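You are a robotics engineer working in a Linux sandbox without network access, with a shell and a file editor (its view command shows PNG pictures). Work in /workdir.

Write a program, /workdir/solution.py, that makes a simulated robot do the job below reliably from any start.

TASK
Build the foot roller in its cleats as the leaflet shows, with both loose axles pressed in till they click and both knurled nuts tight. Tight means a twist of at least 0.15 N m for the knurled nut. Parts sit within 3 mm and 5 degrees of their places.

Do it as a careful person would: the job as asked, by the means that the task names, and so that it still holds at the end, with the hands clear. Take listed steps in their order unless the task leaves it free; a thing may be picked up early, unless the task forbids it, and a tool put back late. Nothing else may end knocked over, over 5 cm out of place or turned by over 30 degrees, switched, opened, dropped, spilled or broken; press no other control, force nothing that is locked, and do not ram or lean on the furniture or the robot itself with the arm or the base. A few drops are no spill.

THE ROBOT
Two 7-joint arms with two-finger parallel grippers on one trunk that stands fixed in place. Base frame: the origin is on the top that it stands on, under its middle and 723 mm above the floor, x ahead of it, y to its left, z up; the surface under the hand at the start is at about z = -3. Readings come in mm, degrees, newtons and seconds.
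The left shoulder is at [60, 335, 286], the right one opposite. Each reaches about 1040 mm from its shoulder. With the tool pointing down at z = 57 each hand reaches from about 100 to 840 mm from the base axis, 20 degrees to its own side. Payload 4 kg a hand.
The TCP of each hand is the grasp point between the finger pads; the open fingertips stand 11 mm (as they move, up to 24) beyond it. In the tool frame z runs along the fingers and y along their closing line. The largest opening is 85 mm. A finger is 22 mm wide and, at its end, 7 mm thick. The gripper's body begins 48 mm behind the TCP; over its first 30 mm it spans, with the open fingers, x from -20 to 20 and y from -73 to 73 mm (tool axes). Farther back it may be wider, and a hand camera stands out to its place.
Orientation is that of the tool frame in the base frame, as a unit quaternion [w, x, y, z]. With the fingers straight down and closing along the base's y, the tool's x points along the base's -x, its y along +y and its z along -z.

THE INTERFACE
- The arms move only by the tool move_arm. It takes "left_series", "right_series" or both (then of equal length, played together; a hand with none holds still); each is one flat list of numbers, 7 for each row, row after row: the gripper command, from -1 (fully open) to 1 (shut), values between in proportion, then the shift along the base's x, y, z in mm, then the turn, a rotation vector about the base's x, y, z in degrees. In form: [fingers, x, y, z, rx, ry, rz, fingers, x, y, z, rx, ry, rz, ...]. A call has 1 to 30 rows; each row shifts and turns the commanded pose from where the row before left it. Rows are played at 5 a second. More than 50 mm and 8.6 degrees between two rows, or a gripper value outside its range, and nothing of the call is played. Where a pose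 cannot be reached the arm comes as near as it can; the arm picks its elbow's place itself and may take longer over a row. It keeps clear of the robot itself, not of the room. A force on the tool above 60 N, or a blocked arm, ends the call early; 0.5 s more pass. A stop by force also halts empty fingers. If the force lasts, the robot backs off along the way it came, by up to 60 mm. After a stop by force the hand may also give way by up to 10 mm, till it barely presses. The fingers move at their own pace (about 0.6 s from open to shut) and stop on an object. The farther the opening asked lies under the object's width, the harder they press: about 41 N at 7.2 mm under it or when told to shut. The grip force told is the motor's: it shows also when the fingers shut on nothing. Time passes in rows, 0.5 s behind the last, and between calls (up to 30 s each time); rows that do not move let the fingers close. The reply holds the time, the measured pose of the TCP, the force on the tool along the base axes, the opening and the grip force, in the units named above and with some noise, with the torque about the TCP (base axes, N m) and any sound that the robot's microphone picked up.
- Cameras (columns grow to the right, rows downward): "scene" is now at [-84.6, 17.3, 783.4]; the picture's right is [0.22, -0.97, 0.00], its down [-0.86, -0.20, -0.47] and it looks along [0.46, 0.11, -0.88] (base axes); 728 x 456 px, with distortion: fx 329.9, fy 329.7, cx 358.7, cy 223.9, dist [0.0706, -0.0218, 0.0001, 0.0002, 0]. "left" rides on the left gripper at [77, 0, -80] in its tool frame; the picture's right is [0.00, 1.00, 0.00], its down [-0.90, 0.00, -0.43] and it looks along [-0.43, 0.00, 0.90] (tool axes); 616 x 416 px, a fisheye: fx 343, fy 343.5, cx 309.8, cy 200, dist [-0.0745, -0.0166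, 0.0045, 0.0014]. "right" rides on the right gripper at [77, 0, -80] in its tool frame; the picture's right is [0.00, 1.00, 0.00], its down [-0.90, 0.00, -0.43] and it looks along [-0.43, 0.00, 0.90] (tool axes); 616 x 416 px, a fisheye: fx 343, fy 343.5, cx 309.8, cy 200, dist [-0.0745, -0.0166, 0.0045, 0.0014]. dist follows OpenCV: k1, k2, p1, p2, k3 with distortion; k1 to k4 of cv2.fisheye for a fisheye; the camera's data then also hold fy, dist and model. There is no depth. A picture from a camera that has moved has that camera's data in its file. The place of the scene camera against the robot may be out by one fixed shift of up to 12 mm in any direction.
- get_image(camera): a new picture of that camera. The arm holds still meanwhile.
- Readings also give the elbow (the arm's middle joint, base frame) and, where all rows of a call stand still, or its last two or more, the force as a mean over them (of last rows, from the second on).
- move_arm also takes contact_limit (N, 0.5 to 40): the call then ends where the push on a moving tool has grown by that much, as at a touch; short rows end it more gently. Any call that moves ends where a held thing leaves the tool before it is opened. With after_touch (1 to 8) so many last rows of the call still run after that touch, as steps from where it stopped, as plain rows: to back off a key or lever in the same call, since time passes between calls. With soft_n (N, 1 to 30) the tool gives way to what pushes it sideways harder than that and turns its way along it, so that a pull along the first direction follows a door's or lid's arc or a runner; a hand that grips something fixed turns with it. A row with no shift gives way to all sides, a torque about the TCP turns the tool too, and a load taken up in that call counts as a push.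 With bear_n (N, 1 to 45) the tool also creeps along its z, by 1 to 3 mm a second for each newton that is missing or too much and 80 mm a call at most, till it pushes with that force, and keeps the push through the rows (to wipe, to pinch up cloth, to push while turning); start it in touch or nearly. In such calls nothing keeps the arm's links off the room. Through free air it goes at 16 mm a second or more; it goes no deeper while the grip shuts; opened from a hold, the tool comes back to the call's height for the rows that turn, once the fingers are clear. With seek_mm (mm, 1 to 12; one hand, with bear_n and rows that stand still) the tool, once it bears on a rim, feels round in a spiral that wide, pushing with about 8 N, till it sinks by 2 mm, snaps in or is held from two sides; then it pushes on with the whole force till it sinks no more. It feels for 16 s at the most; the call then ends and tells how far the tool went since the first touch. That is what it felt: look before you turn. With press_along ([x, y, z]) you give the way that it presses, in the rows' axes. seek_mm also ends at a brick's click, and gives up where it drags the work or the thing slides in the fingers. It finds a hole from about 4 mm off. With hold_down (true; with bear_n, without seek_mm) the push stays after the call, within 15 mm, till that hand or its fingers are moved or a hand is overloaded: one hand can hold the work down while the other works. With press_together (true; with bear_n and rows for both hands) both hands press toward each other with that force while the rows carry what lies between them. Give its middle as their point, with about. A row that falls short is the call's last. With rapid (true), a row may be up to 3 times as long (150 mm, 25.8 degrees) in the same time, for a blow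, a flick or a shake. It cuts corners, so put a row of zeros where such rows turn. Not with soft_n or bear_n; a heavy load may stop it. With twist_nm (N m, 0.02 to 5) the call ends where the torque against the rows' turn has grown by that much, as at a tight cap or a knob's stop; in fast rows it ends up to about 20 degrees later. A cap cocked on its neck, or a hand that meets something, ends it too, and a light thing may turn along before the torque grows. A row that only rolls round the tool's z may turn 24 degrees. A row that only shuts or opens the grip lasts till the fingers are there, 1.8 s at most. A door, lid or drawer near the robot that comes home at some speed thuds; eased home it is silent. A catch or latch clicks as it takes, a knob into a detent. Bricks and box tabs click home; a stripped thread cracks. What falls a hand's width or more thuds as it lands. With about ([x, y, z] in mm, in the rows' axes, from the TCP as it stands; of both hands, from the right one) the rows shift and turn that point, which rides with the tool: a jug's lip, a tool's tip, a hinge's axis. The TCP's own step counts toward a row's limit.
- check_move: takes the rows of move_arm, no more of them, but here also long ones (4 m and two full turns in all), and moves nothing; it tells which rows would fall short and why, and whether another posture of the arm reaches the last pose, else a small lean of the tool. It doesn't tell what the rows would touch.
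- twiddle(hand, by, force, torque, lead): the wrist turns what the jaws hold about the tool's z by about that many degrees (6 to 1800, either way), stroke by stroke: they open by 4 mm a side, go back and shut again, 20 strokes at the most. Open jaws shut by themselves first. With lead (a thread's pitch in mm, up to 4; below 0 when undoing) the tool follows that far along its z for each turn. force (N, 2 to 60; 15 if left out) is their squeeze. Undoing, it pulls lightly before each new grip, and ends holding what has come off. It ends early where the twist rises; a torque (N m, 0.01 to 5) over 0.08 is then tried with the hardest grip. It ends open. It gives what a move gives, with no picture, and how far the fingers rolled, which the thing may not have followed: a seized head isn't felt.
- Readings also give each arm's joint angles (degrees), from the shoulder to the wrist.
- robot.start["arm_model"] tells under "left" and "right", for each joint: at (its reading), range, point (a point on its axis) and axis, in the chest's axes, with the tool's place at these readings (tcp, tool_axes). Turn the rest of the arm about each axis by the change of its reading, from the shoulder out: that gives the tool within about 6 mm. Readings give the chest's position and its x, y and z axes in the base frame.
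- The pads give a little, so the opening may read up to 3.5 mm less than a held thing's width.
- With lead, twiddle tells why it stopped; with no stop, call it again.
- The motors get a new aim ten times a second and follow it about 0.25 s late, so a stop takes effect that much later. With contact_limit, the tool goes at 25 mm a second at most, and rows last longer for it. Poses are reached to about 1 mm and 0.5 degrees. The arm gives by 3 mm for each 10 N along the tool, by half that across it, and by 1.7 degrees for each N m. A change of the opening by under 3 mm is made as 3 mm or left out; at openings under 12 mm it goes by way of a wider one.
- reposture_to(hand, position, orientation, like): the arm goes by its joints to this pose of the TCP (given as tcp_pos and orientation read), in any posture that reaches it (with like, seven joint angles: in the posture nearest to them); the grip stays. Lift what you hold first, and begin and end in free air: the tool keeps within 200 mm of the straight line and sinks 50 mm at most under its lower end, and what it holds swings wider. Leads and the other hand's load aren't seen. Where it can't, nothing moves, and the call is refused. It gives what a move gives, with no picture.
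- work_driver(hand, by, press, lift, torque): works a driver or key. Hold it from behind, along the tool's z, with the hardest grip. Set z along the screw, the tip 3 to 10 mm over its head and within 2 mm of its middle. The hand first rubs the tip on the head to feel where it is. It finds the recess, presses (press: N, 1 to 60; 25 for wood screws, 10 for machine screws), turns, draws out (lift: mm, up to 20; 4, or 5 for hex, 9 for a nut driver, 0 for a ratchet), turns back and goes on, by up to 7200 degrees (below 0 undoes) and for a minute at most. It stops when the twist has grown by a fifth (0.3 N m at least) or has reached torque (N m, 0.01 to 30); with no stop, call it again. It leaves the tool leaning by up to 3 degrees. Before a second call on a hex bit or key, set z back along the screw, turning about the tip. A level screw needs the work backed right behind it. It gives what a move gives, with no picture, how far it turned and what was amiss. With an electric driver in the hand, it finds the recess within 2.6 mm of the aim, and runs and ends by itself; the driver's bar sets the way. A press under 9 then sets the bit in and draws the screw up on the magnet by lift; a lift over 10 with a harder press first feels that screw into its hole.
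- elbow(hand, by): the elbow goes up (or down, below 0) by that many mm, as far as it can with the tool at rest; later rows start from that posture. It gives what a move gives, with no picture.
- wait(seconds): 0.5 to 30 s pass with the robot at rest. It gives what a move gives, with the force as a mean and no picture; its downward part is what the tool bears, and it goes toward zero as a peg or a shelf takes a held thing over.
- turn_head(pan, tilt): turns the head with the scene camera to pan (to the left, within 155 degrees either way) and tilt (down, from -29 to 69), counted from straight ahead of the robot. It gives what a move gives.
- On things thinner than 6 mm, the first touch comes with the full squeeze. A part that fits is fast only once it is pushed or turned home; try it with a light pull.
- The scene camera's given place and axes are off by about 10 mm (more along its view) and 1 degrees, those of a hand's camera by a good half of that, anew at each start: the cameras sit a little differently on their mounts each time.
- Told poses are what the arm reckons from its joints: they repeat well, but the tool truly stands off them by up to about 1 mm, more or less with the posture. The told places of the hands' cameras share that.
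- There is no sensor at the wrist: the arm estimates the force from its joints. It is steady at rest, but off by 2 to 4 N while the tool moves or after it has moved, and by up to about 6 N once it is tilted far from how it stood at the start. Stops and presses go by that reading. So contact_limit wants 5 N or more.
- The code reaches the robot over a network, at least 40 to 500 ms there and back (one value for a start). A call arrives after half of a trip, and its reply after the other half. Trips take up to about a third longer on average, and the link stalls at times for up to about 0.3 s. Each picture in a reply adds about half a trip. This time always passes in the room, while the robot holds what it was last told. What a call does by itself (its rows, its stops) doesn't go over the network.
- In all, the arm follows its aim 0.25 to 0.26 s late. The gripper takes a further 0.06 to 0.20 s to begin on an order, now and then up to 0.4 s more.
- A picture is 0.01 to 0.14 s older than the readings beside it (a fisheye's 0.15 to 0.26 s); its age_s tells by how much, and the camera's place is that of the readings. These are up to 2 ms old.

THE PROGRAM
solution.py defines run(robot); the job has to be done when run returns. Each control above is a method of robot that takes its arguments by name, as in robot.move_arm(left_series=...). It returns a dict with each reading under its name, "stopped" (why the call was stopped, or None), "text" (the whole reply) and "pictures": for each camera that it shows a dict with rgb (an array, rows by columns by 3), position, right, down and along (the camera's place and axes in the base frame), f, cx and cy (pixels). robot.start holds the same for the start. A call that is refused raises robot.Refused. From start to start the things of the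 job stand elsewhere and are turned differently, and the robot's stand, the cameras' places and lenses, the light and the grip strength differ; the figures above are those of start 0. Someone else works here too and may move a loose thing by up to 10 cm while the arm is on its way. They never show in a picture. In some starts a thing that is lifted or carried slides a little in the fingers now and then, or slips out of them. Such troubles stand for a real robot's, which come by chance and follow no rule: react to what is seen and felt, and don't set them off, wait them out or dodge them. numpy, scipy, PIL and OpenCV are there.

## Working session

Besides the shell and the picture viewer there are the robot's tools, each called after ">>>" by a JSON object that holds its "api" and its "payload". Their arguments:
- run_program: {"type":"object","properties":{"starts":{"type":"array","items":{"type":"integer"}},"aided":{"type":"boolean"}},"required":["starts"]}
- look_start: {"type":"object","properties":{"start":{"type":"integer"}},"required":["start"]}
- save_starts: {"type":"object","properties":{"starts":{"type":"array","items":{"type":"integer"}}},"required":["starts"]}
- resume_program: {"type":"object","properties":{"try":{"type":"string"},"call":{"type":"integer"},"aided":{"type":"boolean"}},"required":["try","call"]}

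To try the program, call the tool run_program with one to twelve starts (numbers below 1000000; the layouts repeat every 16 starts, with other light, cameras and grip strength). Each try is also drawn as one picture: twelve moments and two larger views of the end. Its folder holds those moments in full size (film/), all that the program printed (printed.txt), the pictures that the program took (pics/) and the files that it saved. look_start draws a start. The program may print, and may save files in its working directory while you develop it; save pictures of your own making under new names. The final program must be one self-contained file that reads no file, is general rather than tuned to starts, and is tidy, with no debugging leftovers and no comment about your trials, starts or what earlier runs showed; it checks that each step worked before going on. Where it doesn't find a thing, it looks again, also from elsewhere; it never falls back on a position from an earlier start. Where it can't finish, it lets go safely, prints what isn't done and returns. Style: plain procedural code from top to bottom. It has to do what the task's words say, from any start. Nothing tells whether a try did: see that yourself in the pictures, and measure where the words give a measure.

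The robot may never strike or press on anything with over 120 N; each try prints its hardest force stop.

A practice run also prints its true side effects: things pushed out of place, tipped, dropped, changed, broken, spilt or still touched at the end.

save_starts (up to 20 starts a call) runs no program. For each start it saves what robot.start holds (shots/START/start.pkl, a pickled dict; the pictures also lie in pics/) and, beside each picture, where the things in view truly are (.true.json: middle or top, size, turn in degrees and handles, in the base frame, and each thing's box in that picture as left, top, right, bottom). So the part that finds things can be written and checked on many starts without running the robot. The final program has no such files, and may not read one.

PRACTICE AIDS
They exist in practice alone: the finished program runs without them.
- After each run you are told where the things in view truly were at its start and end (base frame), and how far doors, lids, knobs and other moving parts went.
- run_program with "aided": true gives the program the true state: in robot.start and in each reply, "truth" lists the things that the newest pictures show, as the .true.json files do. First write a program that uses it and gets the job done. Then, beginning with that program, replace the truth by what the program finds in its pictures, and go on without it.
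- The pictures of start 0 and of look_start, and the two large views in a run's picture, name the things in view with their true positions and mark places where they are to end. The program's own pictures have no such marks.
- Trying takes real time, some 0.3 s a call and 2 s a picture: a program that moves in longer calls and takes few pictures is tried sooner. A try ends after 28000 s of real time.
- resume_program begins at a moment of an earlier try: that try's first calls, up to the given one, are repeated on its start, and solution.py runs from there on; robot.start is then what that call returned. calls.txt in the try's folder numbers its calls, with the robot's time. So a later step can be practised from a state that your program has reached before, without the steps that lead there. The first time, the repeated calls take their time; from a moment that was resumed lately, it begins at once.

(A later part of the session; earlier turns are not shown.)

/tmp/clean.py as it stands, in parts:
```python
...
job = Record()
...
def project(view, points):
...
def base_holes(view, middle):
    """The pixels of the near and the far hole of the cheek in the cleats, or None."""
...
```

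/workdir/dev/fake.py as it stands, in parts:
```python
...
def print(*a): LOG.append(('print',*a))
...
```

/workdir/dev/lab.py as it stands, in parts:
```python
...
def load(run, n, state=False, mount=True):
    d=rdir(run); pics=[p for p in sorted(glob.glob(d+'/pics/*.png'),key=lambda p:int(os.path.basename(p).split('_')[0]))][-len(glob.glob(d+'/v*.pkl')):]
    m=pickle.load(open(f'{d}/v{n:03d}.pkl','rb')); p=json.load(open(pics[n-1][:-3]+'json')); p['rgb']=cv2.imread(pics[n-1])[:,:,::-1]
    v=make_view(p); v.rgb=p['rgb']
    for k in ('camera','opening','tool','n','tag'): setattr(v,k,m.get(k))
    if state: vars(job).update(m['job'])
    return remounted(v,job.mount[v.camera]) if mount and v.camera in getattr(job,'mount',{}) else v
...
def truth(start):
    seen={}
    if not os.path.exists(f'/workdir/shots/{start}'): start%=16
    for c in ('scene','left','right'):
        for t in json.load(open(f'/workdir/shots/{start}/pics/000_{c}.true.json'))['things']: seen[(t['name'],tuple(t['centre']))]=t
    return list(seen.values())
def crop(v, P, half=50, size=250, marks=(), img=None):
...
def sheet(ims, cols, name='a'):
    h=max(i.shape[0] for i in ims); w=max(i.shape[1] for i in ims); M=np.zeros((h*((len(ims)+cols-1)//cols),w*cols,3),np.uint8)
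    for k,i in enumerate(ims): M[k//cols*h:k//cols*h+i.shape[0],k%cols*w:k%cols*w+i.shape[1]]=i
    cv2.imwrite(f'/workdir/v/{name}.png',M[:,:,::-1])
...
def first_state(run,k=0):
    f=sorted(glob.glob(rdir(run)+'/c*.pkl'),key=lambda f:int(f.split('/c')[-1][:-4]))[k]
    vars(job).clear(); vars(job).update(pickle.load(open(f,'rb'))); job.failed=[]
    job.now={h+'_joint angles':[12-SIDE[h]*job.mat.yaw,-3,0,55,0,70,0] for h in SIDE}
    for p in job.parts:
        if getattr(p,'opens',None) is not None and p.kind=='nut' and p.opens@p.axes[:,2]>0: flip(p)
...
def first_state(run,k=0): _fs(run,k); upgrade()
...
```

```bash
cd /workdir && cat src/20_pictures.py src/40_mat.py src/45_calib.py src/55_survey.py
```

```text
# ------------------------------------------------------------------ pictures

def lens_radius(lens, angle):
    """How far from the picture's middle, in focal lengths, a ray at this angle lands."""
    k = lens["dist"]
    if lens["model"] == "fisheye":
        t = np.minimum(angle, 1.5)
        return t * (1 + k[0] * t**2 + k[1] * t**4 + k[2] * t**6 + k[3] * t**8)
    t = np.tan(np.minimum(angle, 1.05))
    return t * (1 + k[0] * t**2 + k[1] * t**4 + k[4] * t**6)


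def project(view, points):
    c = to_frame(view, points)
    off = np.hypot(c[..., 0], c[..., 1]) + 1e-9
    lens = view.lens
    gain = lens_radius(lens, np.arctan2(off, c[..., 2])) / off
    return np.stack([lens["cx"] + lens["f"] * gain * c[..., 0],
                     lens["cy"] + lens["fy"] * gain * c[..., 1]], axis=-1)


def rays(view, pixels):
    lens = view.lens
    flat = (np.asarray(pixels, float) - [lens["cx"], lens["cy"]]) / [lens["f"], lens["fy"]]
    table = np.linspace(0, 1.5, 1000)
    angle = np.interp(length(flat), lens_radius(lens, table), table)[..., None]
    return np.concatenate([unit(flat) * np.sin(angle), np.cos(angle)], axis=-1) @ view.axes.T


def on_level(view, pixels, z):
    """Where the rays of these pixels meet the level z."""
    ray = rays(view, pixels)
    return view.centre + ray * ((z - view.centre[2]) / ray[..., 2])[..., None]


def sample(image, pixels):
    """The image's values between its pixels; 0 outside it."""
    return ndimage.map_coordinates(image, [pixels[..., 1], pixels[..., 0]], order=1)


def in_sight(view, pixels):
    """Which pixels of a hand camera's picture show the room, not the fingers or the lens's rim."""
    column, row = pixels[..., 0] - view.lens["cx"], pixels[..., 1] - view.lens["cy"]
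    column, row = np.abs(column) / view.lens["f"], row / view.lens["fy"]
    rows, columns = view.red.shape
    inside = (pixels > 3).all(axis=-1) & (pixels < [columns - 4, rows - 12]).all(axis=-1)
    return inside & (np.hypot(column, row) < 0.93) & ((row < 0.11) | (column < view.opening / 300))


def make_view(picture):
    """A picture with its camera's pose and the measures of colour that the rest works on.

    Mat and table have about the same ratio of red to blue, in light and in shade; wood and
    brass have a far higher one. "warmth" is the logarithm of that ratio against the ground's,
    "tint" the red in excess of it, which blends evenly across a blurred edge.
    """
    rgb = cv2.GaussianBlur(picture["rgb"].astype(np.float32), (0, 0), 0.7) + 8
    red, green, blue = cv2.split(rgb)
    ratio = np.log(red / blue)
    counts, edges = np.histogram(ratio[green > 0.6 * np.median(green)], 100, (-1, 1))
    ground = edges[np.argmax(ndimage.gaussian_filter1d(counts.astype(float), 3))] + 0.01
    axes = np.array([picture["right"], picture["down"], picture["along"]], float).T
    return Record(centre=np.array(picture["position"], float),
                  axes=Rotation.from_matrix(axes).as_matrix(),
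                  lens={k: picture[k] for k in ("f", "fy", "cx", "cy", "dist", "model")},
                  red=red, green=green, warmth=ratio - np.float32(ground),
                  tint=red - blue * np.float32(np.exp(ground)),
                  greenness=np.log(green) - np.log(red * blue) / 2)


def largest_patch(mask):
    labels, count = ndimage.label(mask)
    if count == 0:
        return mask
    return labels == 1 + np.argmax(np.bincount(labels.ravel())[1:])


# ------------------------------------------------------------------ the mat and the cleats

def find_mat(view):
    """The green mat as a rectangle: x away from the robot, y along its length."""
    cells = grid(np.arange(90, 760, 3.0), np.arange(-750, 900, 3.0), 10)
    pixels = project(view, cells)
    bright = sample(view.green, pixels)
    lit = (bright > 0.4 * np.median(bright)) & (sample(view.warmth, pixels) < 0.25)
    green = ndimage.median_filter(sample(view.greenness, pixels), 5)
    low, high = np.percentile(green[lit], [45, 92])
    labels, _ = ndimage.label(ndimage.binary_opening(lit & (green > (low + high) / 2), None, 3))
    sizes = np.bincount(labels.ravel(), labels.ravel() > 0)
    mask = sizes[labels] > 0.1 * sizes.max()
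    if high - low < 0.06 or mask.sum() < 1000:
        return None
    centre, (span, depth), angle = cv2.minAreaRect(cells[mask][:, :2].astype(np.float32))
    if span < depth:
        span, depth, angle = depth, span, angle + 90
    if not (740 < span < 930 and 260 < depth < 390):
        return None
    yaw = wrap(angle + 90, 180)
    return Record(centre=np.array([*centre, 10.0]), axes=about_z(yaw), yaw=yaw,
                  half=np.array([depth, span]) / 2)


def find_cleats(view, mat):
    """The middle of the dark cheek that has a pale cleat along either side."""
    cells = from_frame(mat, grid(np.arange(-200, 200, 2.0), np.arange(-420, 420, 2.0), 14))
    pixels = project(view, cells)
    warm = np.clip(sample(view.warmth, pixels) / 0.3, 0, 1)
    green = sample(view.green, pixels)
    pale = np.clip(green / np.median(green), 0, 1.3)
    cheek = ndimage.uniform_filter(warm, (112, 15))
    middle = ndimage.uniform_filter(pale, (64, 15))
    strip = ndimage.maximum_filter(ndimage.uniform_filter(warm * pale, (64, 3)), (1, 4))
    score = cheek**4 * (np.minimum(np.roll(strip, 14, 1), np.roll(strip, -14, 1)) - middle)
    row, column = np.unravel_index(np.argmax(score), score.shape)
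    if score[row, column] < 0.04:
        return None
    along = largest_patch(ndimage.uniform_filter(warm, (3, 19))[:, column] > 0.65)
    return cells[along, column].mean(axis=0)


# ------------------------------------------------------------------ how a hand's camera sits on its mount

def steepest(view, image, starts, ends):
    """On each line between two points, the pixel where the image rises fastest, and by how much."""
    first, last = project(view, starts), project(view, ends)
    shares = np.linspace(0, 1, 41)
    pixels = first[:, None] + shares[None, :, None] * (last - first)[:, None]
    spacing = np.mean(length(last - first)) / 40
    rise_per_pixel = ndimage.gaussian_filter1d(sample(image, pixels), 0.6 / spacing, axis=1, order=1,
                                               mode="nearest") / spacing
    lines, best = np.arange(len(pixels)), np.argmax(rise_per_pixel, axis=1)
    return pixels[lines, best], rise_per_pixel[lines, best]


def hole_middle(view, centre, radius):
    """The pixel in the middle of a dark hole in a level face, or None if there is no round hole."""
    spokes = ring(UP, 28)
    for reach in (3.0, 2.0, 2.0):
        rim, rises = steepest(view, view.red, centre + (radius - reach) * spokes,
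                              centre + (radius + reach) * spokes)
        points = on_level(view, rim, centre[2])
        centre = centre + 2 * (points - centre).mean(axis=0)
    radii = length(points - centre)
    is_round = np.std(radii) < 0.4 and abs(np.mean(radii) - radius) < 1.2
    if is_round and np.percentile(rises, 10) > 1.5 and in_sight(view, rim).all():
        return project(view, centre)
    return None


def base_holes(view, middle):
    """The pixels of the near and the far hole of the cheek in the cleats, or None."""
    frame = Record(centre=middle, axes=job.mat.axes)
    cells = from_frame(frame, grid(np.arange(-75, 75.5), np.arange(-48, 48.5)))
    shade = np.log(sample(view.red, project(view, cells)) + 1)
    around = [ndimage.shift(shade, 9 * spoke[:2], order=0, mode="nearest") for spoke in ring(UP, 10)]
    score = np.min(around, axis=0) - ndimage.gaussian_filter(shade, 2.5)
    pair = ndimage.maximum_filter(score, 5)
    pair = np.minimum(pair[:-50], pair[50:])
    row, column = np.unravel_index(np.argmax(pair), pair.shape)
    pixels = []
    for first in (row, row + 50):
        window = np.s_[max(first - 4, 0):first + 5, max(column - 4, 0):column + 5]
        pixels.append(hole_middle(view, cells[window].reshape(-1, 3)[np.argmax(score[window])], 5.9))
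    return None if any(pixel is None for pixel in pixels) else np.array(pixels)


def fit_mount(sights, middle):
    """The camera's mount and the two holes that agree best with all sights (view, pixels)."""
    def misses(p):
        holes = p[[[6, 7, 10], [8, 9, 10]]]
        rows = [(project(remounted(view, p[:6]), holes) - pixels).ravel() for view, pixels in sights]
        return np.concatenate([p[:3] / 6, p[3:6] / 0.6, np.concatenate(rows) / 0.3])

    fit = least_squares(misses, [0] * 6 + [*middle[:2], *middle])
    fit = least_squares(misses, fit.x, loss="cauchy", f_scale=2)
    p = fit.x
    say("mount", p[:6], "holes", p[6:], "worst", 0.3 * np.abs(fit.fun[6:]).reshape(-1, 4).max(axis=1), "pitch", length(p[8:10] - p[6:8]), "yaw", heading(p[8:10] - p[6:8]))  # DEV
    return Record(mount=p[:6], near=p[[6, 7, 10]], far=p[[8, 9, 10]],
                  misses=0.3 * np.abs(fit.fun[6:]).reshape(-1, 4).max(axis=1),
                  doubt=np.sqrt(np.diag(np.linalg.inv(fit.jac.T @ fit.jac)))[:3].max())


def measure_mat(views):
    """Sets the mat's four edges where the hand cameras see them."""
    mat = job.mat
    limits = np.array([-mat.half, mat.half])
    for axis, end in ((0, 0), (0, 1), (1, 0), (1, 1)):
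        line = np.zeros((40, 3))
        line[:, axis], line[:, 1 - axis] = limits[end, axis], np.linspace(*0.8 * limits[:, 1 - axis], 40)
        line, out, found = from_frame(mat, line), (2 * end - 1) * mat.axes[:, axis], []
        for view in views:
            points = line[in_sight(view, project(view, line + 40 * out))
                          & in_sight(view, project(view, line - 40 * out))]
            if len(points) and (view.centre - line[0]) @ out < 30:
                for reach in (40, 6):
                    pixels, _ = steepest(view, cv2.GaussianBlur(view.greenness, (0, 0), 1.5),
                                         points + reach * out, points - reach * out)
                    points = on_level(view, pixels, mat.centre[2])
                found += list(to_frame(mat, points)[:, axis])
        if found:
            limits[end, axis] = np.median(found)
    mat.centre, mat.half = from_frame(mat, [*limits.mean(axis=0), 0]), (limits[1] - limits[0]) / 2


def leaflet_space(mat, margin):
    """The room that the leaflet takes, leaning back behind the middle of the mat."""
    return box(from_frame(mat, [mat.half[0] + 205, 0, 62]), mat.axes @ about_y(30),
               np.array([110, 215, 160]) + margin)




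# ------------------------------------------------------------------ getting to know the workplace

def find_workplace():
    """Finds the mat and the cleats roughly, with the head's camera. Returns the cleats' middle."""
    view = make_view(job.now["pictures"]["scene"])
    for pan in (15, 0, 30, -15, 15):
        job.mat = find_mat(view)
        cleats = None if job.mat is None else find_cleats(view, job.mat)
        if cleats is not None:
            job.table = job.mat.centre[2] - MAT_THICKNESS
            job.leaflet = leaflet_space(job.mat, 15)
            job.fixed = [box(job.mat.centre, job.mat.axes, [*job.mat.half, 160])]
            return cleats
        note(job.robot.turn_head(pan=pan, tilt=60))
        view = look("scene")
    raise Trouble("the mat with the cleats is not to be seen")


def view_of_cleats(hand, cleats, turn, pitch, place):
    """A picture of the cleats with the hand so turned and its camera at about this place."""
    yaw = heading(cleats - shoulder(hand)) + 180 + turn
    return look_from(hand, [camera_pose(cleats + about_z(yaw) @ (np.array(place) * [near, near, 1] + up * UP),
                                        yaw, pitch * near)
                            for near in (1, 0.7, 0.4, 0) for up in (0, 25, 50, 90)])


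def view_from_above(hand, spot, height=380):
    """A picture down on the ground from about over this spot."""
    away = unit((spot - shoulder(hand)) * [1, 1, 0])
    return look_from(hand, [camera_pose(spot + aside * away + (height + up) * UP, job.mat.yaw + 180, pitch)
                            for aside in (0, 50, -50, 100, -100, 160, -160) for up in (0, -40, 40)
                            for pitch in (-12, 0, 12)])


def views_of_half(hand, shift=0):
    """Pictures of the hand's half of the mat and of the table round it."""
    job.opening[hand] = FULL_OPENING
    spots = [(130, 70), (-40, 70), (-40, 240), (130, 240), (150, 410), (0, 430)]
    views = [view_from_above(hand, from_frame(job.mat, [x + shift, SIDE[hand] * (y + abs(shift)), 0]))
             for x, y in spots]
    return [view for view in views if view is not None]


def calibrate(hand, cleats):
    """Finds the hand camera's mount, and the base cheek as this arm has it, from the two holes.

    Returns the pictures of this hand's half of the table, which serve for both.
    """
    _DEV.tag = "cal"  # DEV
    stands = [(90, 0, (-30, 150, 255)), (90, 25, (-110, -130, 230)), (90, -20, (-130, 0, 280)),
              (-90, -20, (-130, 0, 280)), (-90, 25, (-110, 130, 230)), (-90, 0, (-30, -150, 255))]
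    views = [view_of_cleats(hand, cleats, *stand) for stand in stands[::-SIDE[hand]]]
    _DEV.tag = "survey"  # DEV
    half = views_of_half(hand)
    for turn in (0, 50, -50, None):
        sights = [(view, base_holes(view, cleats)) for view in views + half if view is not None]
        sights = [sight for sight in sights if sight[1] is not None]
        fit = fit_mount(sights, cleats) if len(sights) >= 4 else None
        if fit is not None: say("   doubt", fit.doubt, [s[0].n for s in sights])  # DEV
        if fit is not None and np.sum(fit.misses < 1) >= 5 and fit.doubt < (2 if turn is None else 1.4):
            break
        if turn is None:
            raise Trouble(f"the {hand} camera does not find the holes of the base cheek")
        views += [view_of_cleats(hand, cleats, turn, pitch, place) for _, pitch, place in stands[:3]]
    job.mount[hand] = fit.mount
    job.top[hand] = Record(centre=(fit.near + fit.far) / 2, axes=about_z(heading(fit.far - fit.near)),
                           scale=length(fit.far - fit.near) / (ROW[2] - ROW[1]))
    return half


def agree_on_height(views):
    """Shifts both cameras along their tools till they see the base cheek at the same height."""
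    level = np.mean([job.top[hand].centre[2] for hand in SIDE])
    for hand in SIDE:
        view = next(view for view in views if view.camera == hand)
        job.mount[hand][:3] += (job.top[hand].centre[2] - level) * view.tool.axes[:, 2] @ view.axes
        job.top[hand].centre[2] = level
    return [remounted(view, job.mount[view.camera]) for view in views]


def learn_workplace():
    """Finds the cleats, the mat and all loose parts."""
    cleats = find_workplace()
    views = agree_on_height(calibrate("left", cleats) + calibrate("right", cleats))
    left, right = job.top["left"], job.top["right"]
    job.scale = (left.scale + right.scale) / 2
    thickness = SIZES["cheek"][2] * job.scale
    job.base = make_part("cheek", (left.centre + right.centre - thickness * UP) / 2,
                         left.axes[:, 0] + right.axes[:, 0])
    mat = job.mat
    mat.centre = np.array([*(mat.centre + job.base.centre - cleats)[:2], job.base.centre[2] - thickness / 2])
    mat.axes, mat.yaw = job.base.axes, heading(job.base.axes[:, 0])
    job.table = mat.centre[2] - MAT_THICKNESS * job.scale
    measure_mat(views)
    job.leaflet = leaflet_space(mat, 3)
    job.fixed = [box(job.base.centre - thickness / 2 * UP, mat.axes, size / 2) for size in CLEATS * job.scale]
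    job.fixed.append(job.base)
    job.fixed += [post(from_frame(job.base, [x * job.scale, 0, thickness / 2]), 6, STUD_HEIGHT * job.scale)
                  for x in ROW[[0, 3]]]
    say("scale", job.scale, "mat", mat.centre, mat.half, "left-right", left.centre - right.centre)  # DEV
    job.parts = find_parts(views, mat.centre, mat.half + 200)


def survey(shift):
    """Finds all loose parts anew, from places that are shifted against the first ones."""
    _DEV.tag = "survey%d" % _DEV.calls  # DEV
    hands = sorted(SIDE, key=job.parked.get)
    views = views_of_half(hands[0], shift) + views_of_half(hands[1], shift)
    job.parts = find_parts(views, job.mat.centre, job.mat.half + 200)


def inspect(part):
    """Looks again, from near by and from all sides, at a part that may not stand upright."""
    hand = min(SIDE, key=lambda hand: length(part.centre - shoulder(hand)))
    job.opening[hand], part.doubtful = FULL_OPENING, False
    _DEV.tag = "near%d" % _DEV.calls  # DEV
    views = [view_from_above(hand, part.centre + job.mat.axes @ [x, y, 0], 220)
             for x, y in ((135, 0), (45, 100), (-30, 0), (45, -100))]
    views = [mark_work(view) for view in views if view is not None]
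    seen = round_part_at(views, part.centre)
    if seen is not None and seen.match > 0.3:
        if seen.axes[:, 2] @ part.axes[:, 2] < 0:
            flip(seen)
        if seen.kind == "nut" and hole_at_top(views, seen):
            flip(seen)
        seen.doubtful = False
        job.parts = others_than(part) + [seen]
    if seen is not None: say("   near", part.kind, part.centre, part.axes[:, 2], part.match, "->", seen.kind, seen.centre, seen.axes[:, 2], seen.match, [view.n for view in views], getattr(seen, "votes", ""))  # DEV
```

```bash
cd /workdir && cat dev/lab.py; ls runs/026_start41 | grep -v pkl; ls runs/026_start41/pics | head -40; cat dev/t_none.py
```

```text
# offline access to the program's functions and to recorded tries
import glob, json, pickle, sys, os, time
for f in sorted(glob.glob('/workdir/src/*.py')): exec(compile(open(f).read(), f, 'exec'))
np.set_printoptions(precision=2, suppress=True, linewidth=200)
_DEV=Record(n=0)
def say(*a): print(*[round(float(x), 2) if isinstance(x, (float, np.floating)) else x for x in a])
def rdir(run): return glob.glob(f'/workdir/runs/{run}')[0]
def metas(run): return [pickle.load(open(f,'rb')) for f in sorted(glob.glob(rdir(run)+'/v*.pkl'))]
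def load(run, n, state=False, mount=True):
    d=rdir(run); pics=[p for p in sorted(glob.glob(d+'/pics/*.png'),key=lambda p:int(os.path.basename(p).split('_')[0]))][-len(glob.glob(d+'/v*.pkl')):]
    m=pickle.load(open(f'{d}/v{n:03d}.pkl','rb')); p=json.load(open(pics[n-1][:-3]+'json')); p['rgb']=cv2.imread(pics[n-1])[:,:,::-1]
    v=make_view(p); v.rgb=p['rgb']
    for k in ('camera','opening','tool','n','tag'): setattr(v,k,m.get(k))
    if state: vars(job).update(m['job'])
    return remounted(v,job.mount[v.camera]) if mount and v.camera in getattr(job,'mount',{}) else v
def tagged(run, tag, cam=None, **k): return [load(run,m['n'],**k) for m in metas(run) if m['tag']==tag and cam in (None,m['camera'])]
def truth(start):
    seen={}
    if not os.path.exists(f'/workdir/shots/{start}'): start%=16
    for c in ('scene','left','right'):
        for t in json.load(open(f'/workdir/shots/{start}/pics/000_{c}.true.json'))['things']: seen[(t['name'],tuple(t['centre']))]=t
    return list(seen.values())
def crop(v, P, half=50, size=250, marks=(), img=None):
    c=project(v,P) if len(P)==3 else np.array(P,float); k=size/(2*half)
    M=np.array([[k,0,size/2-k*c[0]],[0,k,size/2-k*c[1]]]); im=cv2.warpAffine(np.ascontiguousarray(v.rgb if img is None else img),M,(size,size),flags=cv2.INTER_CUBIC)
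    for pts,col in marks:
        pts=np.asarray(pts)
        if not pts.size: continue
        pts=project(v,pts) if pts.shape[-1]==3 else pts
        for q in pts.reshape(-1,2): cv2.circle(im,tuple(int(round(x*8)) for x in M@[*q,1]),7,col,-1,cv2.LINE_AA,3)
    cv2.putText(im,str(getattr(v,'n','')),(2,12),0,0.45,(255,255,0),1)
    return im
def sheet(ims, cols, name='a'):
    h=max(i.shape[0] for i in ims); w=max(i.shape[1] for i in ims); M=np.zeros((h*((len(ims)+cols-1)//cols),w*cols,3),np.uint8)
    for k,i in enumerate(ims): M[k//cols*h:k//cols*h+i.shape[0],k%cols*w:k%cols*w+i.shape[1]]=i
    cv2.imwrite(f'/workdir/v/{name}.png',M[:,:,::-1])
def plane(v,o,a,b,ra,rb,res,step=10):
    B,A=np.meshgrid(np.arange(rb[0],rb[1],res),np.arange(ra[0],ra[1],res),indexing='ij')
    uv=project(v,np.array(o,float)+A[...,None]*np.array(a)+B[...,None]*np.array(b)).astype(np.float32)
    im=cv2.remap(np.ascontiguousarray(v.rgb),uv[...,0],uv[...,1],cv2.INTER_CUBIC); g=im.copy()
    for t in range(-2000,2000,step):
        c=(255,0,0) if t==0 else (0,255,255); x=int(round((t-ra[0])/res)); y=int(round((t-rb[0])/res))
        cv2.line(g,(x,0),(x,5000),c,1); cv2.line(g,(0,y),(5000,y),c,1)
    return cv2.addWeighted(im,0.65,g,0.35,0)
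def side(v,o,ra,rb,res,step=10): return plane(v,o,unit(np.cross(UP,v.centre-np.array(o))),-UP,ra,rb,res,step)
RUNS=[os.path.basename(d) for d in sorted(glob.glob('/workdir/runs/018*')+glob.glob('/workdir/runs/020*'),key=lambda d:int(d.split('start')[1]))]
def first_state(run,k=0):
    f=sorted(glob.glob(rdir(run)+'/c*.pkl'),key=lambda f:int(f.split('/c')[-1][:-4]))[k]
    vars(job).clear(); vars(job).update(pickle.load(open(f,'rb'))); job.failed=[]
    job.now={h+'_joint angles':[12-SIDE[h]*job.mat.yaw,-3,0,55,0,70,0] for h in SIDE}
    for p in job.parts:
        if getattr(p,'opens',None) is not None and p.kind=='nut' and p.opens@p.axes[:,2]>0: flip(p)
def upgrade():
    for s in job.fixed+job.sockets+[job.leaflet]:
        if not hasattr(s,'kind'): s.kind=None
    if job.fixed[2].kind!='cheek':
        job.fixed[:1]=[box(job.base.centre-job.base.half[2]*UP,job.mat.axes,size/2) for size in CLEATS*job.scale]+[job.base]
    for p in job.parts+job.fixed:
        if not hasattr(p,'identity'): p.identity=object()
        if not hasattr(p,'doubtful'): p.doubtful=False
    if not hasattr(job,'red_limit'): job.red_limit=0.04
_fs=first_state
def first_state(run,k=0): _fs(run,k); upgrade()
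def surveys(run):
    "yields (tag, views, truth) with job set"
    M=metas(run); first_state(run); tags=[]
    for m in M:
        if m['tag'].startswith('survey') and m['tag'] not in tags: tags.append(m['tag'])
    bad=[int(x) for x in re.findall(r' v(\d+)\] TROUBLE (?:the nut does not take|the fluted does not go)',open(rdir(run)+'/log.txt').read())]
    for t in tags:
        last=[m for m in M if m['tag']==t][-1]
        if bad and last['n']>bad[0]: return
        if t!='survey': vars(job).update(last['job']); upgrade()
        T={}
        for m in M:
            if m['tag']==t:
                for x in m['truth'] or []: T[tuple(np.round(np.array(x['centre'])/4))]=x
        yield t,(lambda t=t:[load(run,m['n']) for m in M if m['tag']==t]),list(T.values())
import re
calls.txt
film
film.png
log.txt
pics
printed.txt
solution.py
texts.txt
trace.txt
000_left.json
000_left.png
000_right.json
000_right.png
000_scene.json
000_scene.png
006_left.json
006_left.png
010_left.json
010_left.png
015_left.json
015_left.png
021_left.json
021_left.png
026_left.json
026_left.png
030_left.json
030_left.png
034_left.json
034_left.png
037_left.json
037_left.png
041_left.json
041_left.png
045_left.json
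045_left.png
049_left.json
049_left.png
052_left.json
052_left.png
058_left.json
058_left.png
062_left.json
062_left.png
067_left.json
067_left.png
077_right.json
077_right.png
081_right.json
081_right.png
exec(open('/workdir/dev/lab.py').read())
def at(run,c):
    vars(job).clear(); vars(job).update(pickle.load(open(f'{rdir(run)}/c{c}.pkl','rb'))); job.failed=[]
    job.now={h+'_joint angles':[12-SIDE[h]*job.mat.yaw,-3,0,55,0,70,0] for h in SIDE}
if __name__=='__main__':
  for run,c in (('021_start7',376),('021_start7',588),('021_start7',627),('021_start12',363),('021_start13',425),('021_start18',439),('021_start20',389)):
    at(run,c); step=job.steps[0]; hands=hands_for(step)
    print(run,c,step.kind,hands,'scale',job.scale)
    for p in job.parts:
        if p.kind==step.kind:
            t=time.time()
            print('  ',p.centre,'in mat',np.abs(to_frame(job.mat,p.centre))[:2]-job.mat.half,'z',p.centre[2]-job.mat.centre[2],p.half,'tilt',round(tilt_of(p),1),p.axes[2],'top',bool(top_grip(hands,p)),'shift',bool(plan_shift(p,hands)),round(time.time()-t,1))
            print('     grips',{(h,l):len(list(islice(turning_grips(h,p,l),4))) for h in SIDE for l in (0,90,180)})
```

```bash
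cd /workdir && cat > dev/t_c41.py <<'EOF'
exec(open('/workdir/dev/lab.py').read())
run='026_start41'
first_state(run)
mid=job.top['right'].centre
print(job.top['left'].centre, mid, job.base.centre)
for t in truth(41): 
    if 'cheek' in t['name'] or 'frame' in t['name']: print(t)
ims=[]
for n in range(1,28):
    v=load(run,n,mount=False)
    px=base_holes(v,mid)
    c=project(v,mid)
    ims.append(crop(v,c,60,240,[(px,(255,0,0))] if px is not None else []))
sheet(ims,7)
EOF
python3 dev/t_c41.py; grep -h -E "left-right" runs/02[1-6]*/log.txt | awk '{print $(NF-3),$(NF-2),$(NF-1),$NF}' | tr '\n' ';'
```

```text
[348.14  98.5   19.72] [347.93 101.19  19.72] [348.03  99.84  11.86]
{'name': 'drilled cheek', 'centre': [369.0, -53.0, 13.0], 'size': [212.0, 47.0, 16.0], 'yaw': 177.0, 'tilt': 0, 'foot_top_z': [6.0, 21.0], 'box': [375, -35, 481, 166]}
[-0.98 -0.11 0. ];[-0.21 0.01 0. ];[-0.94 0.29 0. ];[-0.04 0.09 0. ];[-0.68 0.52 0. ];[-0.19 0.63 0. ];[-0.07 0.41 0. ];[-0.13 -0.11 0. ];0.56 -0.38 0. ];0.01 -0.54 0. ];[-0.12 0.97 0. ];[-0.1 -0.36 0. ];[-1.02 0.28 0. ];[-0.22 0.75 0. ];0.27 -1.18 0. ];0.21 -0.17 0. ];[-0.13 -0.54 0. ];[0.07 0.11 0. ];[-0.19 -0.59 0. ];[0.43 0.06 0. ];1.15 -0.2 0. ];0.07 -0.16 0. ];[0.34 0.66 0. ];[-0.16 -0.28 0. ];[-0.11 -0.55 0. ];[0.67 0.02 0. ];[-0.02 0.37 0. ];[-0.45 -0.68 0. ];[0.2 0.55 0. ];[-0.03 0.31 0. ];[-0.62 0.12 0. ];0.08 -0.51 0. ];[0.17 0.13 0. ];[-0.13 0.22 0. ];[-0.45 0.07 0. ];[0.52 0.7 0. ];[0.86 0.07 0. ];0.51 -0.13 0. ];[-0.94 -0.05 0. ];0.92 -1.12 0. ];[-0.22 -0.48 0. ];[0.18 0.05 0. ];0.2 -2.69 0. ];[-0.62 0.12 0. ];
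```

View /workdir/v/a.png

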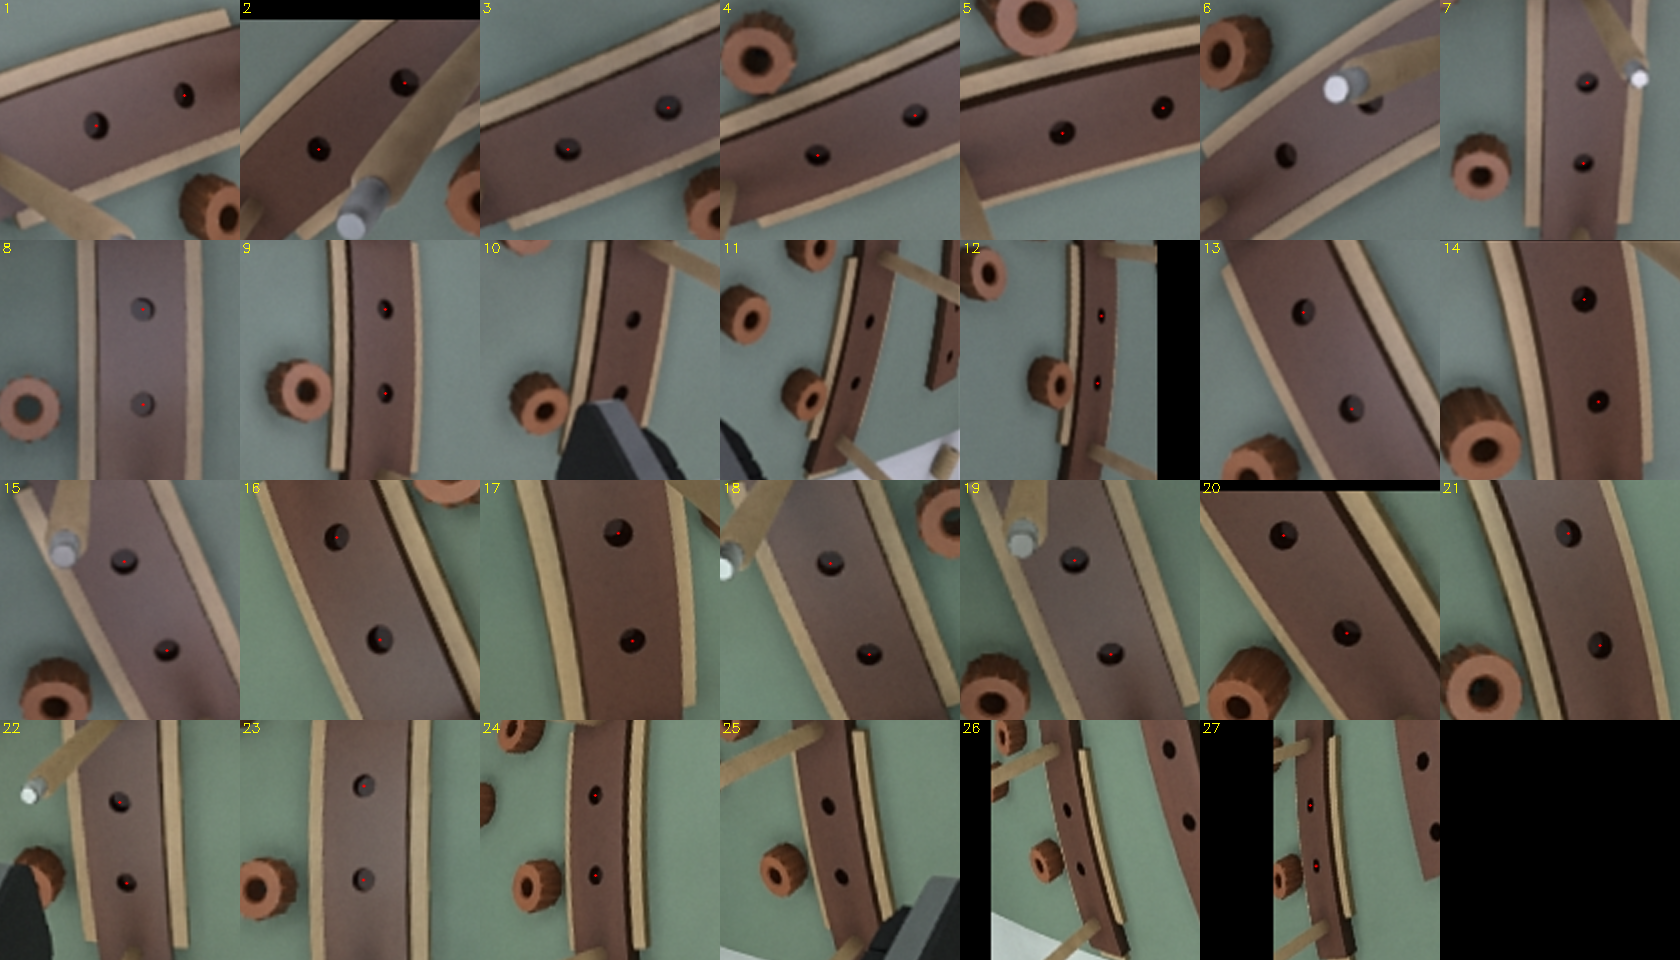

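```bash
cd /workdir; for s in 41 40 36 42; do python3 - <<EOF
import json
for c in ('left','right'):
    j=json.load(open('runs/026_start$s/pics/000_%s.json'%c)); print($s,c,{k:j[k] for k in j if k not in ('right','down','along')})
EOF
done; grep -h -E "\] mount" runs/02[1-6]*/log.txt | sed -E 's/holes.*worst/ /; s/pitch.*//' | cut -c1-150 | awk 'NR%2' | head -50
```

```text
41 left {'position': [428.9, 200.0, 361.4], 'f': 343.0, 'cx': 309.8, 'cy': 200.0, 'fy': 343.5, 'dist': [-0.0745, -0.0166, 0.0045, 0.0014], 'model': 'fisheye', 'age_s': 0.195}
41 right {'position': [352.3, -165.4, 373.3], 'f': 343.0, 'cx': 309.8, 'cy': 200.0, 'fy': 343.5, 'dist': [-0.0745, -0.0166, 0.0045, 0.0014], 'model': 'fisheye', 'age_s': 0.159}
40 left {'position': [359.1, 149.7, 423.3], 'f': 343.0, 'cx': 309.8, 'cy': 200.0, 'fy': 343.5, 'dist': [-0.0745, -0.0166, 0.0045, 0.0014], 'model': 'fisheye', 'age_s': 0.246}
40 right {'position': [413.9, -234.5, 361.7], 'f': 343.0, 'cx': 309.8, 'cy': 200.0, 'fy': 343.5, 'dist': [-0.0745, -0.0166, 0.0045, 0.0014], 'model': 'fisheye', 'age_s': 0.186}
36 left {'position': [394.6, 271.7, 406.8], 'f': 343.0, 'cx': 309.8, 'cy': 200.0, 'fy': 343.5, 'dist': [-0.0745, -0.0166, 0.0045, 0.0014], 'model': 'fisheye', 'age_s': 0.222}
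36 right {'position': [288.1, -92.2, 434.8], 'f': 343.0, 'cx': 309.8, 'cy': 200.0, 'fy': 343.5, 'dist': [-0.0745, -0.0166, 0.0045, 0.0014], 'model': 'fisheye', 'age_s': 0.203}
42 left {'position': [354.8, 160.6, 395.2], 'f': 343.0, 'cx': 309.8, 'cy': 200.0, 'fy': 343.5, 'dist': [-0.0745, -0.0166, 0.0045, 0.0014], 'model': 'fisheye', 'age_s': 0.254}
42 right {'position': [358.8, -150.1, 373.0], 'f': 343.0, 'cx': 309.8, 'cy': 200.0, 'fy': 343.5, 'dist': [-0.0745, -0.0166, 0.0045, 0.0014], 'model': 'fisheye', 'age_s': 0.164}
[65 c40 v12] mount [  5.18   2.51 -11.26  -0.    -0.09  -0.36]   [0.12 0.14 0.15 0.13 0.28 0.1  0.14 0.45 0.15 0.21] 
[78 c41 v12] mount [-5.19  1.92 -3.13 -0.    0.28  0.47]   [0.08 0.41 0.33 0.18 0.3  0.11 0.22 0.14 0.23 0.19] 
[72 c40 v12] mount [ 2.    0.89  5.03 -0.02 -0.37 -0.32]   [0.09 0.16 0.19 0.1  0.25 0.12 0.08 0.04 0.24] 
[78 c41 v12] mount [-1.86 -1.73 -6.87  0.18  0.07  0.02]   [0.15 0.13 0.13 0.09 0.13 0.15 0.23 0.12 0.19] 
[64 c40 v12] mount [ 1.32 -3.64 -2.49  0.04 -0.04 -0.26]   [0.27 0.53 0.17 0.32 0.24 1.03 0.1  0.48 0.42 0.92] 
[61 c41 v12] mount [-0.84 -1.94 -7.5  -0.44  0.22  0.36]   [0.1  0.22 0.16 0.3  0.07 0.18 0.3  0.43 0.25] 
[66 c41 v12] mount [ 0.78 -5.24 -2.79 -0.35  0.86 -0.65]   [0.12 0.1  0.17 0.3  0.37 0.68 0.24 0.26 0.11] 
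[72 c42 v12] mount [ 8.68  4.51  3.96 -0.18 -0.03 -0.82]   [0.28 0.13 0.16 0.3  0.19 0.48 0.35 0.19 0.26] 
[68 c40 v12] mount [ 3.56  6.91  2.74  0.3   0.21 -0.04]   [0.21 0.14 0.13 0.18 0.08 0.18 0.16 0.32 0.11] 
[83 c41 v12] mount [ 3.54 -1.56  5.74 -0.1   0.23  0.  ]   [0.12 0.07 0.11 0.15 0.16 0.13 0.14 0.28 0.22] 
[84 c42 v12] mount [ 0.38 -1.61  5.17 -0.01 -0.13 -0.34]   [0.22 0.16 0.18 0.13 0.21 0.24 0.26 0.19] 
[68 c40 v12] mount [-7.29 -6.83 -4.39 -0.34 -0.29 -0.57]   [0.25 0.22 0.31 0.25 0.3  0.23 0.14 0.13 0.22 0.16] 
[72 c40 v12] mount [ 2.    0.55  4.95 -0.08 -0.36 -0.3 ]   [0.09 0.18 0.13 0.15 0.16 0.11 0.27 0.08 0.25] 
[61 c41 v12] mount [-0.73 -2.45 -7.66 -0.49  0.21  0.41]   [0.21 0.03 0.11 0.37 0.26 0.24 0.34 0.07 0.2 ] 
[65 c41 v12] mount [ 1.16 -3.9  -3.04  0.18  0.27 -0.5 ]   [0.07 0.1  0.23 0.21 0.28 0.29 0.39 0.12 0.15] 
[67 c41 v12] mount [ 1.79 -5.54 -5.17 -0.76 -0.45 -0.35]   [0.08 0.12 0.06 0.28 0.24 0.16 0.15 0.17 0.33] 
[64 c40 v12] mount [ 3.34  5.12 -4.76 -0.15  0.32  0.26]   [0.28 0.19 0.21 0.11 0.14 0.13 0.23 0.16 0.13] 
[150 c94 v27] mount [ 0.11 -1.99 -2.63  0.73  0.36 -0.04]   [0.23 0.03 0.2  0.09 0.21 0.12 0.07 0.02 0.22] 
[140 c85 v24] mount [-1.18  0.09  9.12  0.22  0.16 -0.06]   [0.16 0.09 0.16 0.2  0.18 0.24 0.17 0.1  0.09] 
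[138 c85 v24] mount [ 3.18 -5.2   0.9   0.1   0.4  -1.18]   [0.06 0.05 0.16 0.14 0.04 0.14 0.07 0.06 0.08] 
[132 c82 v24] mount [-5.34 -0.68 -4.46 -0.26 -0.39 -0.14]   [0.17 0.23 0.2  0.09 0.09 0.09 0.19 0.09 0.19 0.1 ] 
[144 c88 v24] mount [ 2.42 -4.02  0.36 -0.27  0.15  0.21]   [0.32 0.37 0.38 0.14 0.42 0.22 0.14 0.37 0.26 0.2 ] 
[148 c87 v24] mount [ 0.96 -2.98 10.63 -0.35  0.29 -0.05]   [0.26 0.36 0.24 0.05 0.21 0.18 0.12 0.12 0.16] 
[124 c81 v24] mount [ 4.07 -1.98 -0.31 -0.15  0.59  0.19]   [0.17 0.3  0.11 0.14 0.32 0.17 0.39 0.27 0.66] 
[140 c85 v24] mount [-0.54 -0.73 -0.1  -0.49 -0.14 -0.13]   [0.08 0.07 0.16 0.23 0.09 0.12 0.09 0.09 0.07] 
[137 c84 v24] mount [ 3.45 -5.48  0.79  0.06  0.36 -1.15]   [0.2  0.07 0.28 0.25 0.1  0.14 0.07 0.08 0.12] 
[141 c82 v24] mount [ 4.5   0.41  7.5  -0.1  -0.16 -0.4 ]   [0.41 0.1  0.17 0.23 0.28 0.41 0.19 0.18 0.31] 
[157 c86 v24] mount [ 1.88  3.39 -2.91 -0.05 -0.02  0.41]   [0.2  0.18 0.16 0.27 0.16 0.19 0.07 0.25] 
[140 c83 v24] mount [-2.13 -3.67 -3.4  -0.34  0.33 -0.35]   [0.15 0.13 0.15 0.17 0.11 0.04 0.27 0.16 0.11] 
[183 c88 v24] mount [-0.8   0.62 -1.26 -0.1   0.08 -0.36]   [0.19 0.17 0.12 0.13 0.13 0.21 0.26 0.24 0.21 0.04] 
[195 c89 v24] mount [ 1.07 -2.17 -3.05  0.37  0.23 -0.07]   [0.2  0.09 0.15 0.25 0.1  0.08 0.18 0.2  0.44 0.31] 
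[128 c83 v24] mount [ 1.24 -0.23 -4.21 -0.17 -0.14  0.16]   [0.15 0.27 0.44 0.09 0.29 0.14 0.17 0.2  0.16] 
[157 c85 v24] mount [ -0.33   1.01 -11.32  -0.43  -0.2    0.26]   [0.14 0.32 0.37 0.33 0.37 0.07 0.32 0.13 0.28] 
[142 c83 v24] mount [ 6.58 -0.46 -7.01 -0.01  0.69 -0.23]   [0.07 0.08 0.06 0.04 0.09 0.08 0.22 0.12 0.19] 
[144 c86 v24] mount [-2.58 -2.04 -1.94 -0.02  0.28  0.1 ]   [0.08 0.04 0.12 0.07 0.07 0.08 0.21 0.08 0.12] 
[143 c85 v24] mount [ 1.8   4.18  7.11  0.61  0.07 -0.  ]   [0.08 0.15 0.1  0.14 0.2  0.13 0.05 0.19 0.11 0.17] 
[153 c88 v24] mount [ 9.44 -0.75 11.82 -0.17 -0.6   0.14]   [0.09 0.16 0.09 0.06 0.14 0.06 0.06 0.12] 
[152 c83 v24] mount [ 3.14 -3.55  2.79 -0.2   0.04  0.03]   [0.28 0.12 0.31 0.09 0.2  0.18 0.19 0.33 0.4 ] 
[140 c86 v24] mount [ 0.2   3.59 -6.67 -0.11 -0.05  0.32]   [0.12 0.13 0.28 0.06 0.15 0.18 0.13 0.14 0.12 0.11] 
[133 c85 v24] mount [ 1.87  5.16 -0.56 -0.12 -0.01  0.48]   [0.28 0.24 0.2  0.28 0.22 0.32 0.14 0.24 0.22] 
[146 c88 v24] mount [ 1.26  1.38 -1.21  0.49  0.57 -0.33]   [0.14 0.83 0.34 0.14 0.52 0.41 0.18 0.19] 
[125 c82 v24] mount [ 4.53  2.    2.46 -0.56  0.28 -0.53]   [0.09 0.08 0.21 0.07 0.11 0.15 0.18 0.35] 
[138 c83 v24] mount [-0.97 -1.47  0.99  0.31  0.04  0.73]   [0.13 0.07 0.23 0.03 0.12 0.06 0.11 0.19] 
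[98 c52 v15] mount [-4.74 -6.84 11.71 -0.69 -0.74  0.85]   [0.42 2.86 0.74 0.5  2.55 0.8  0.54 0.66 0.12 0.22 1.84 2.18] 
[72 c41 v12] mount [  5.78   2.91 -13.31  -0.61  -0.2    0.65]   [0.08 0.13 0.16 0.17 0.1  0.05 0.21 0.26 0.13] 
```

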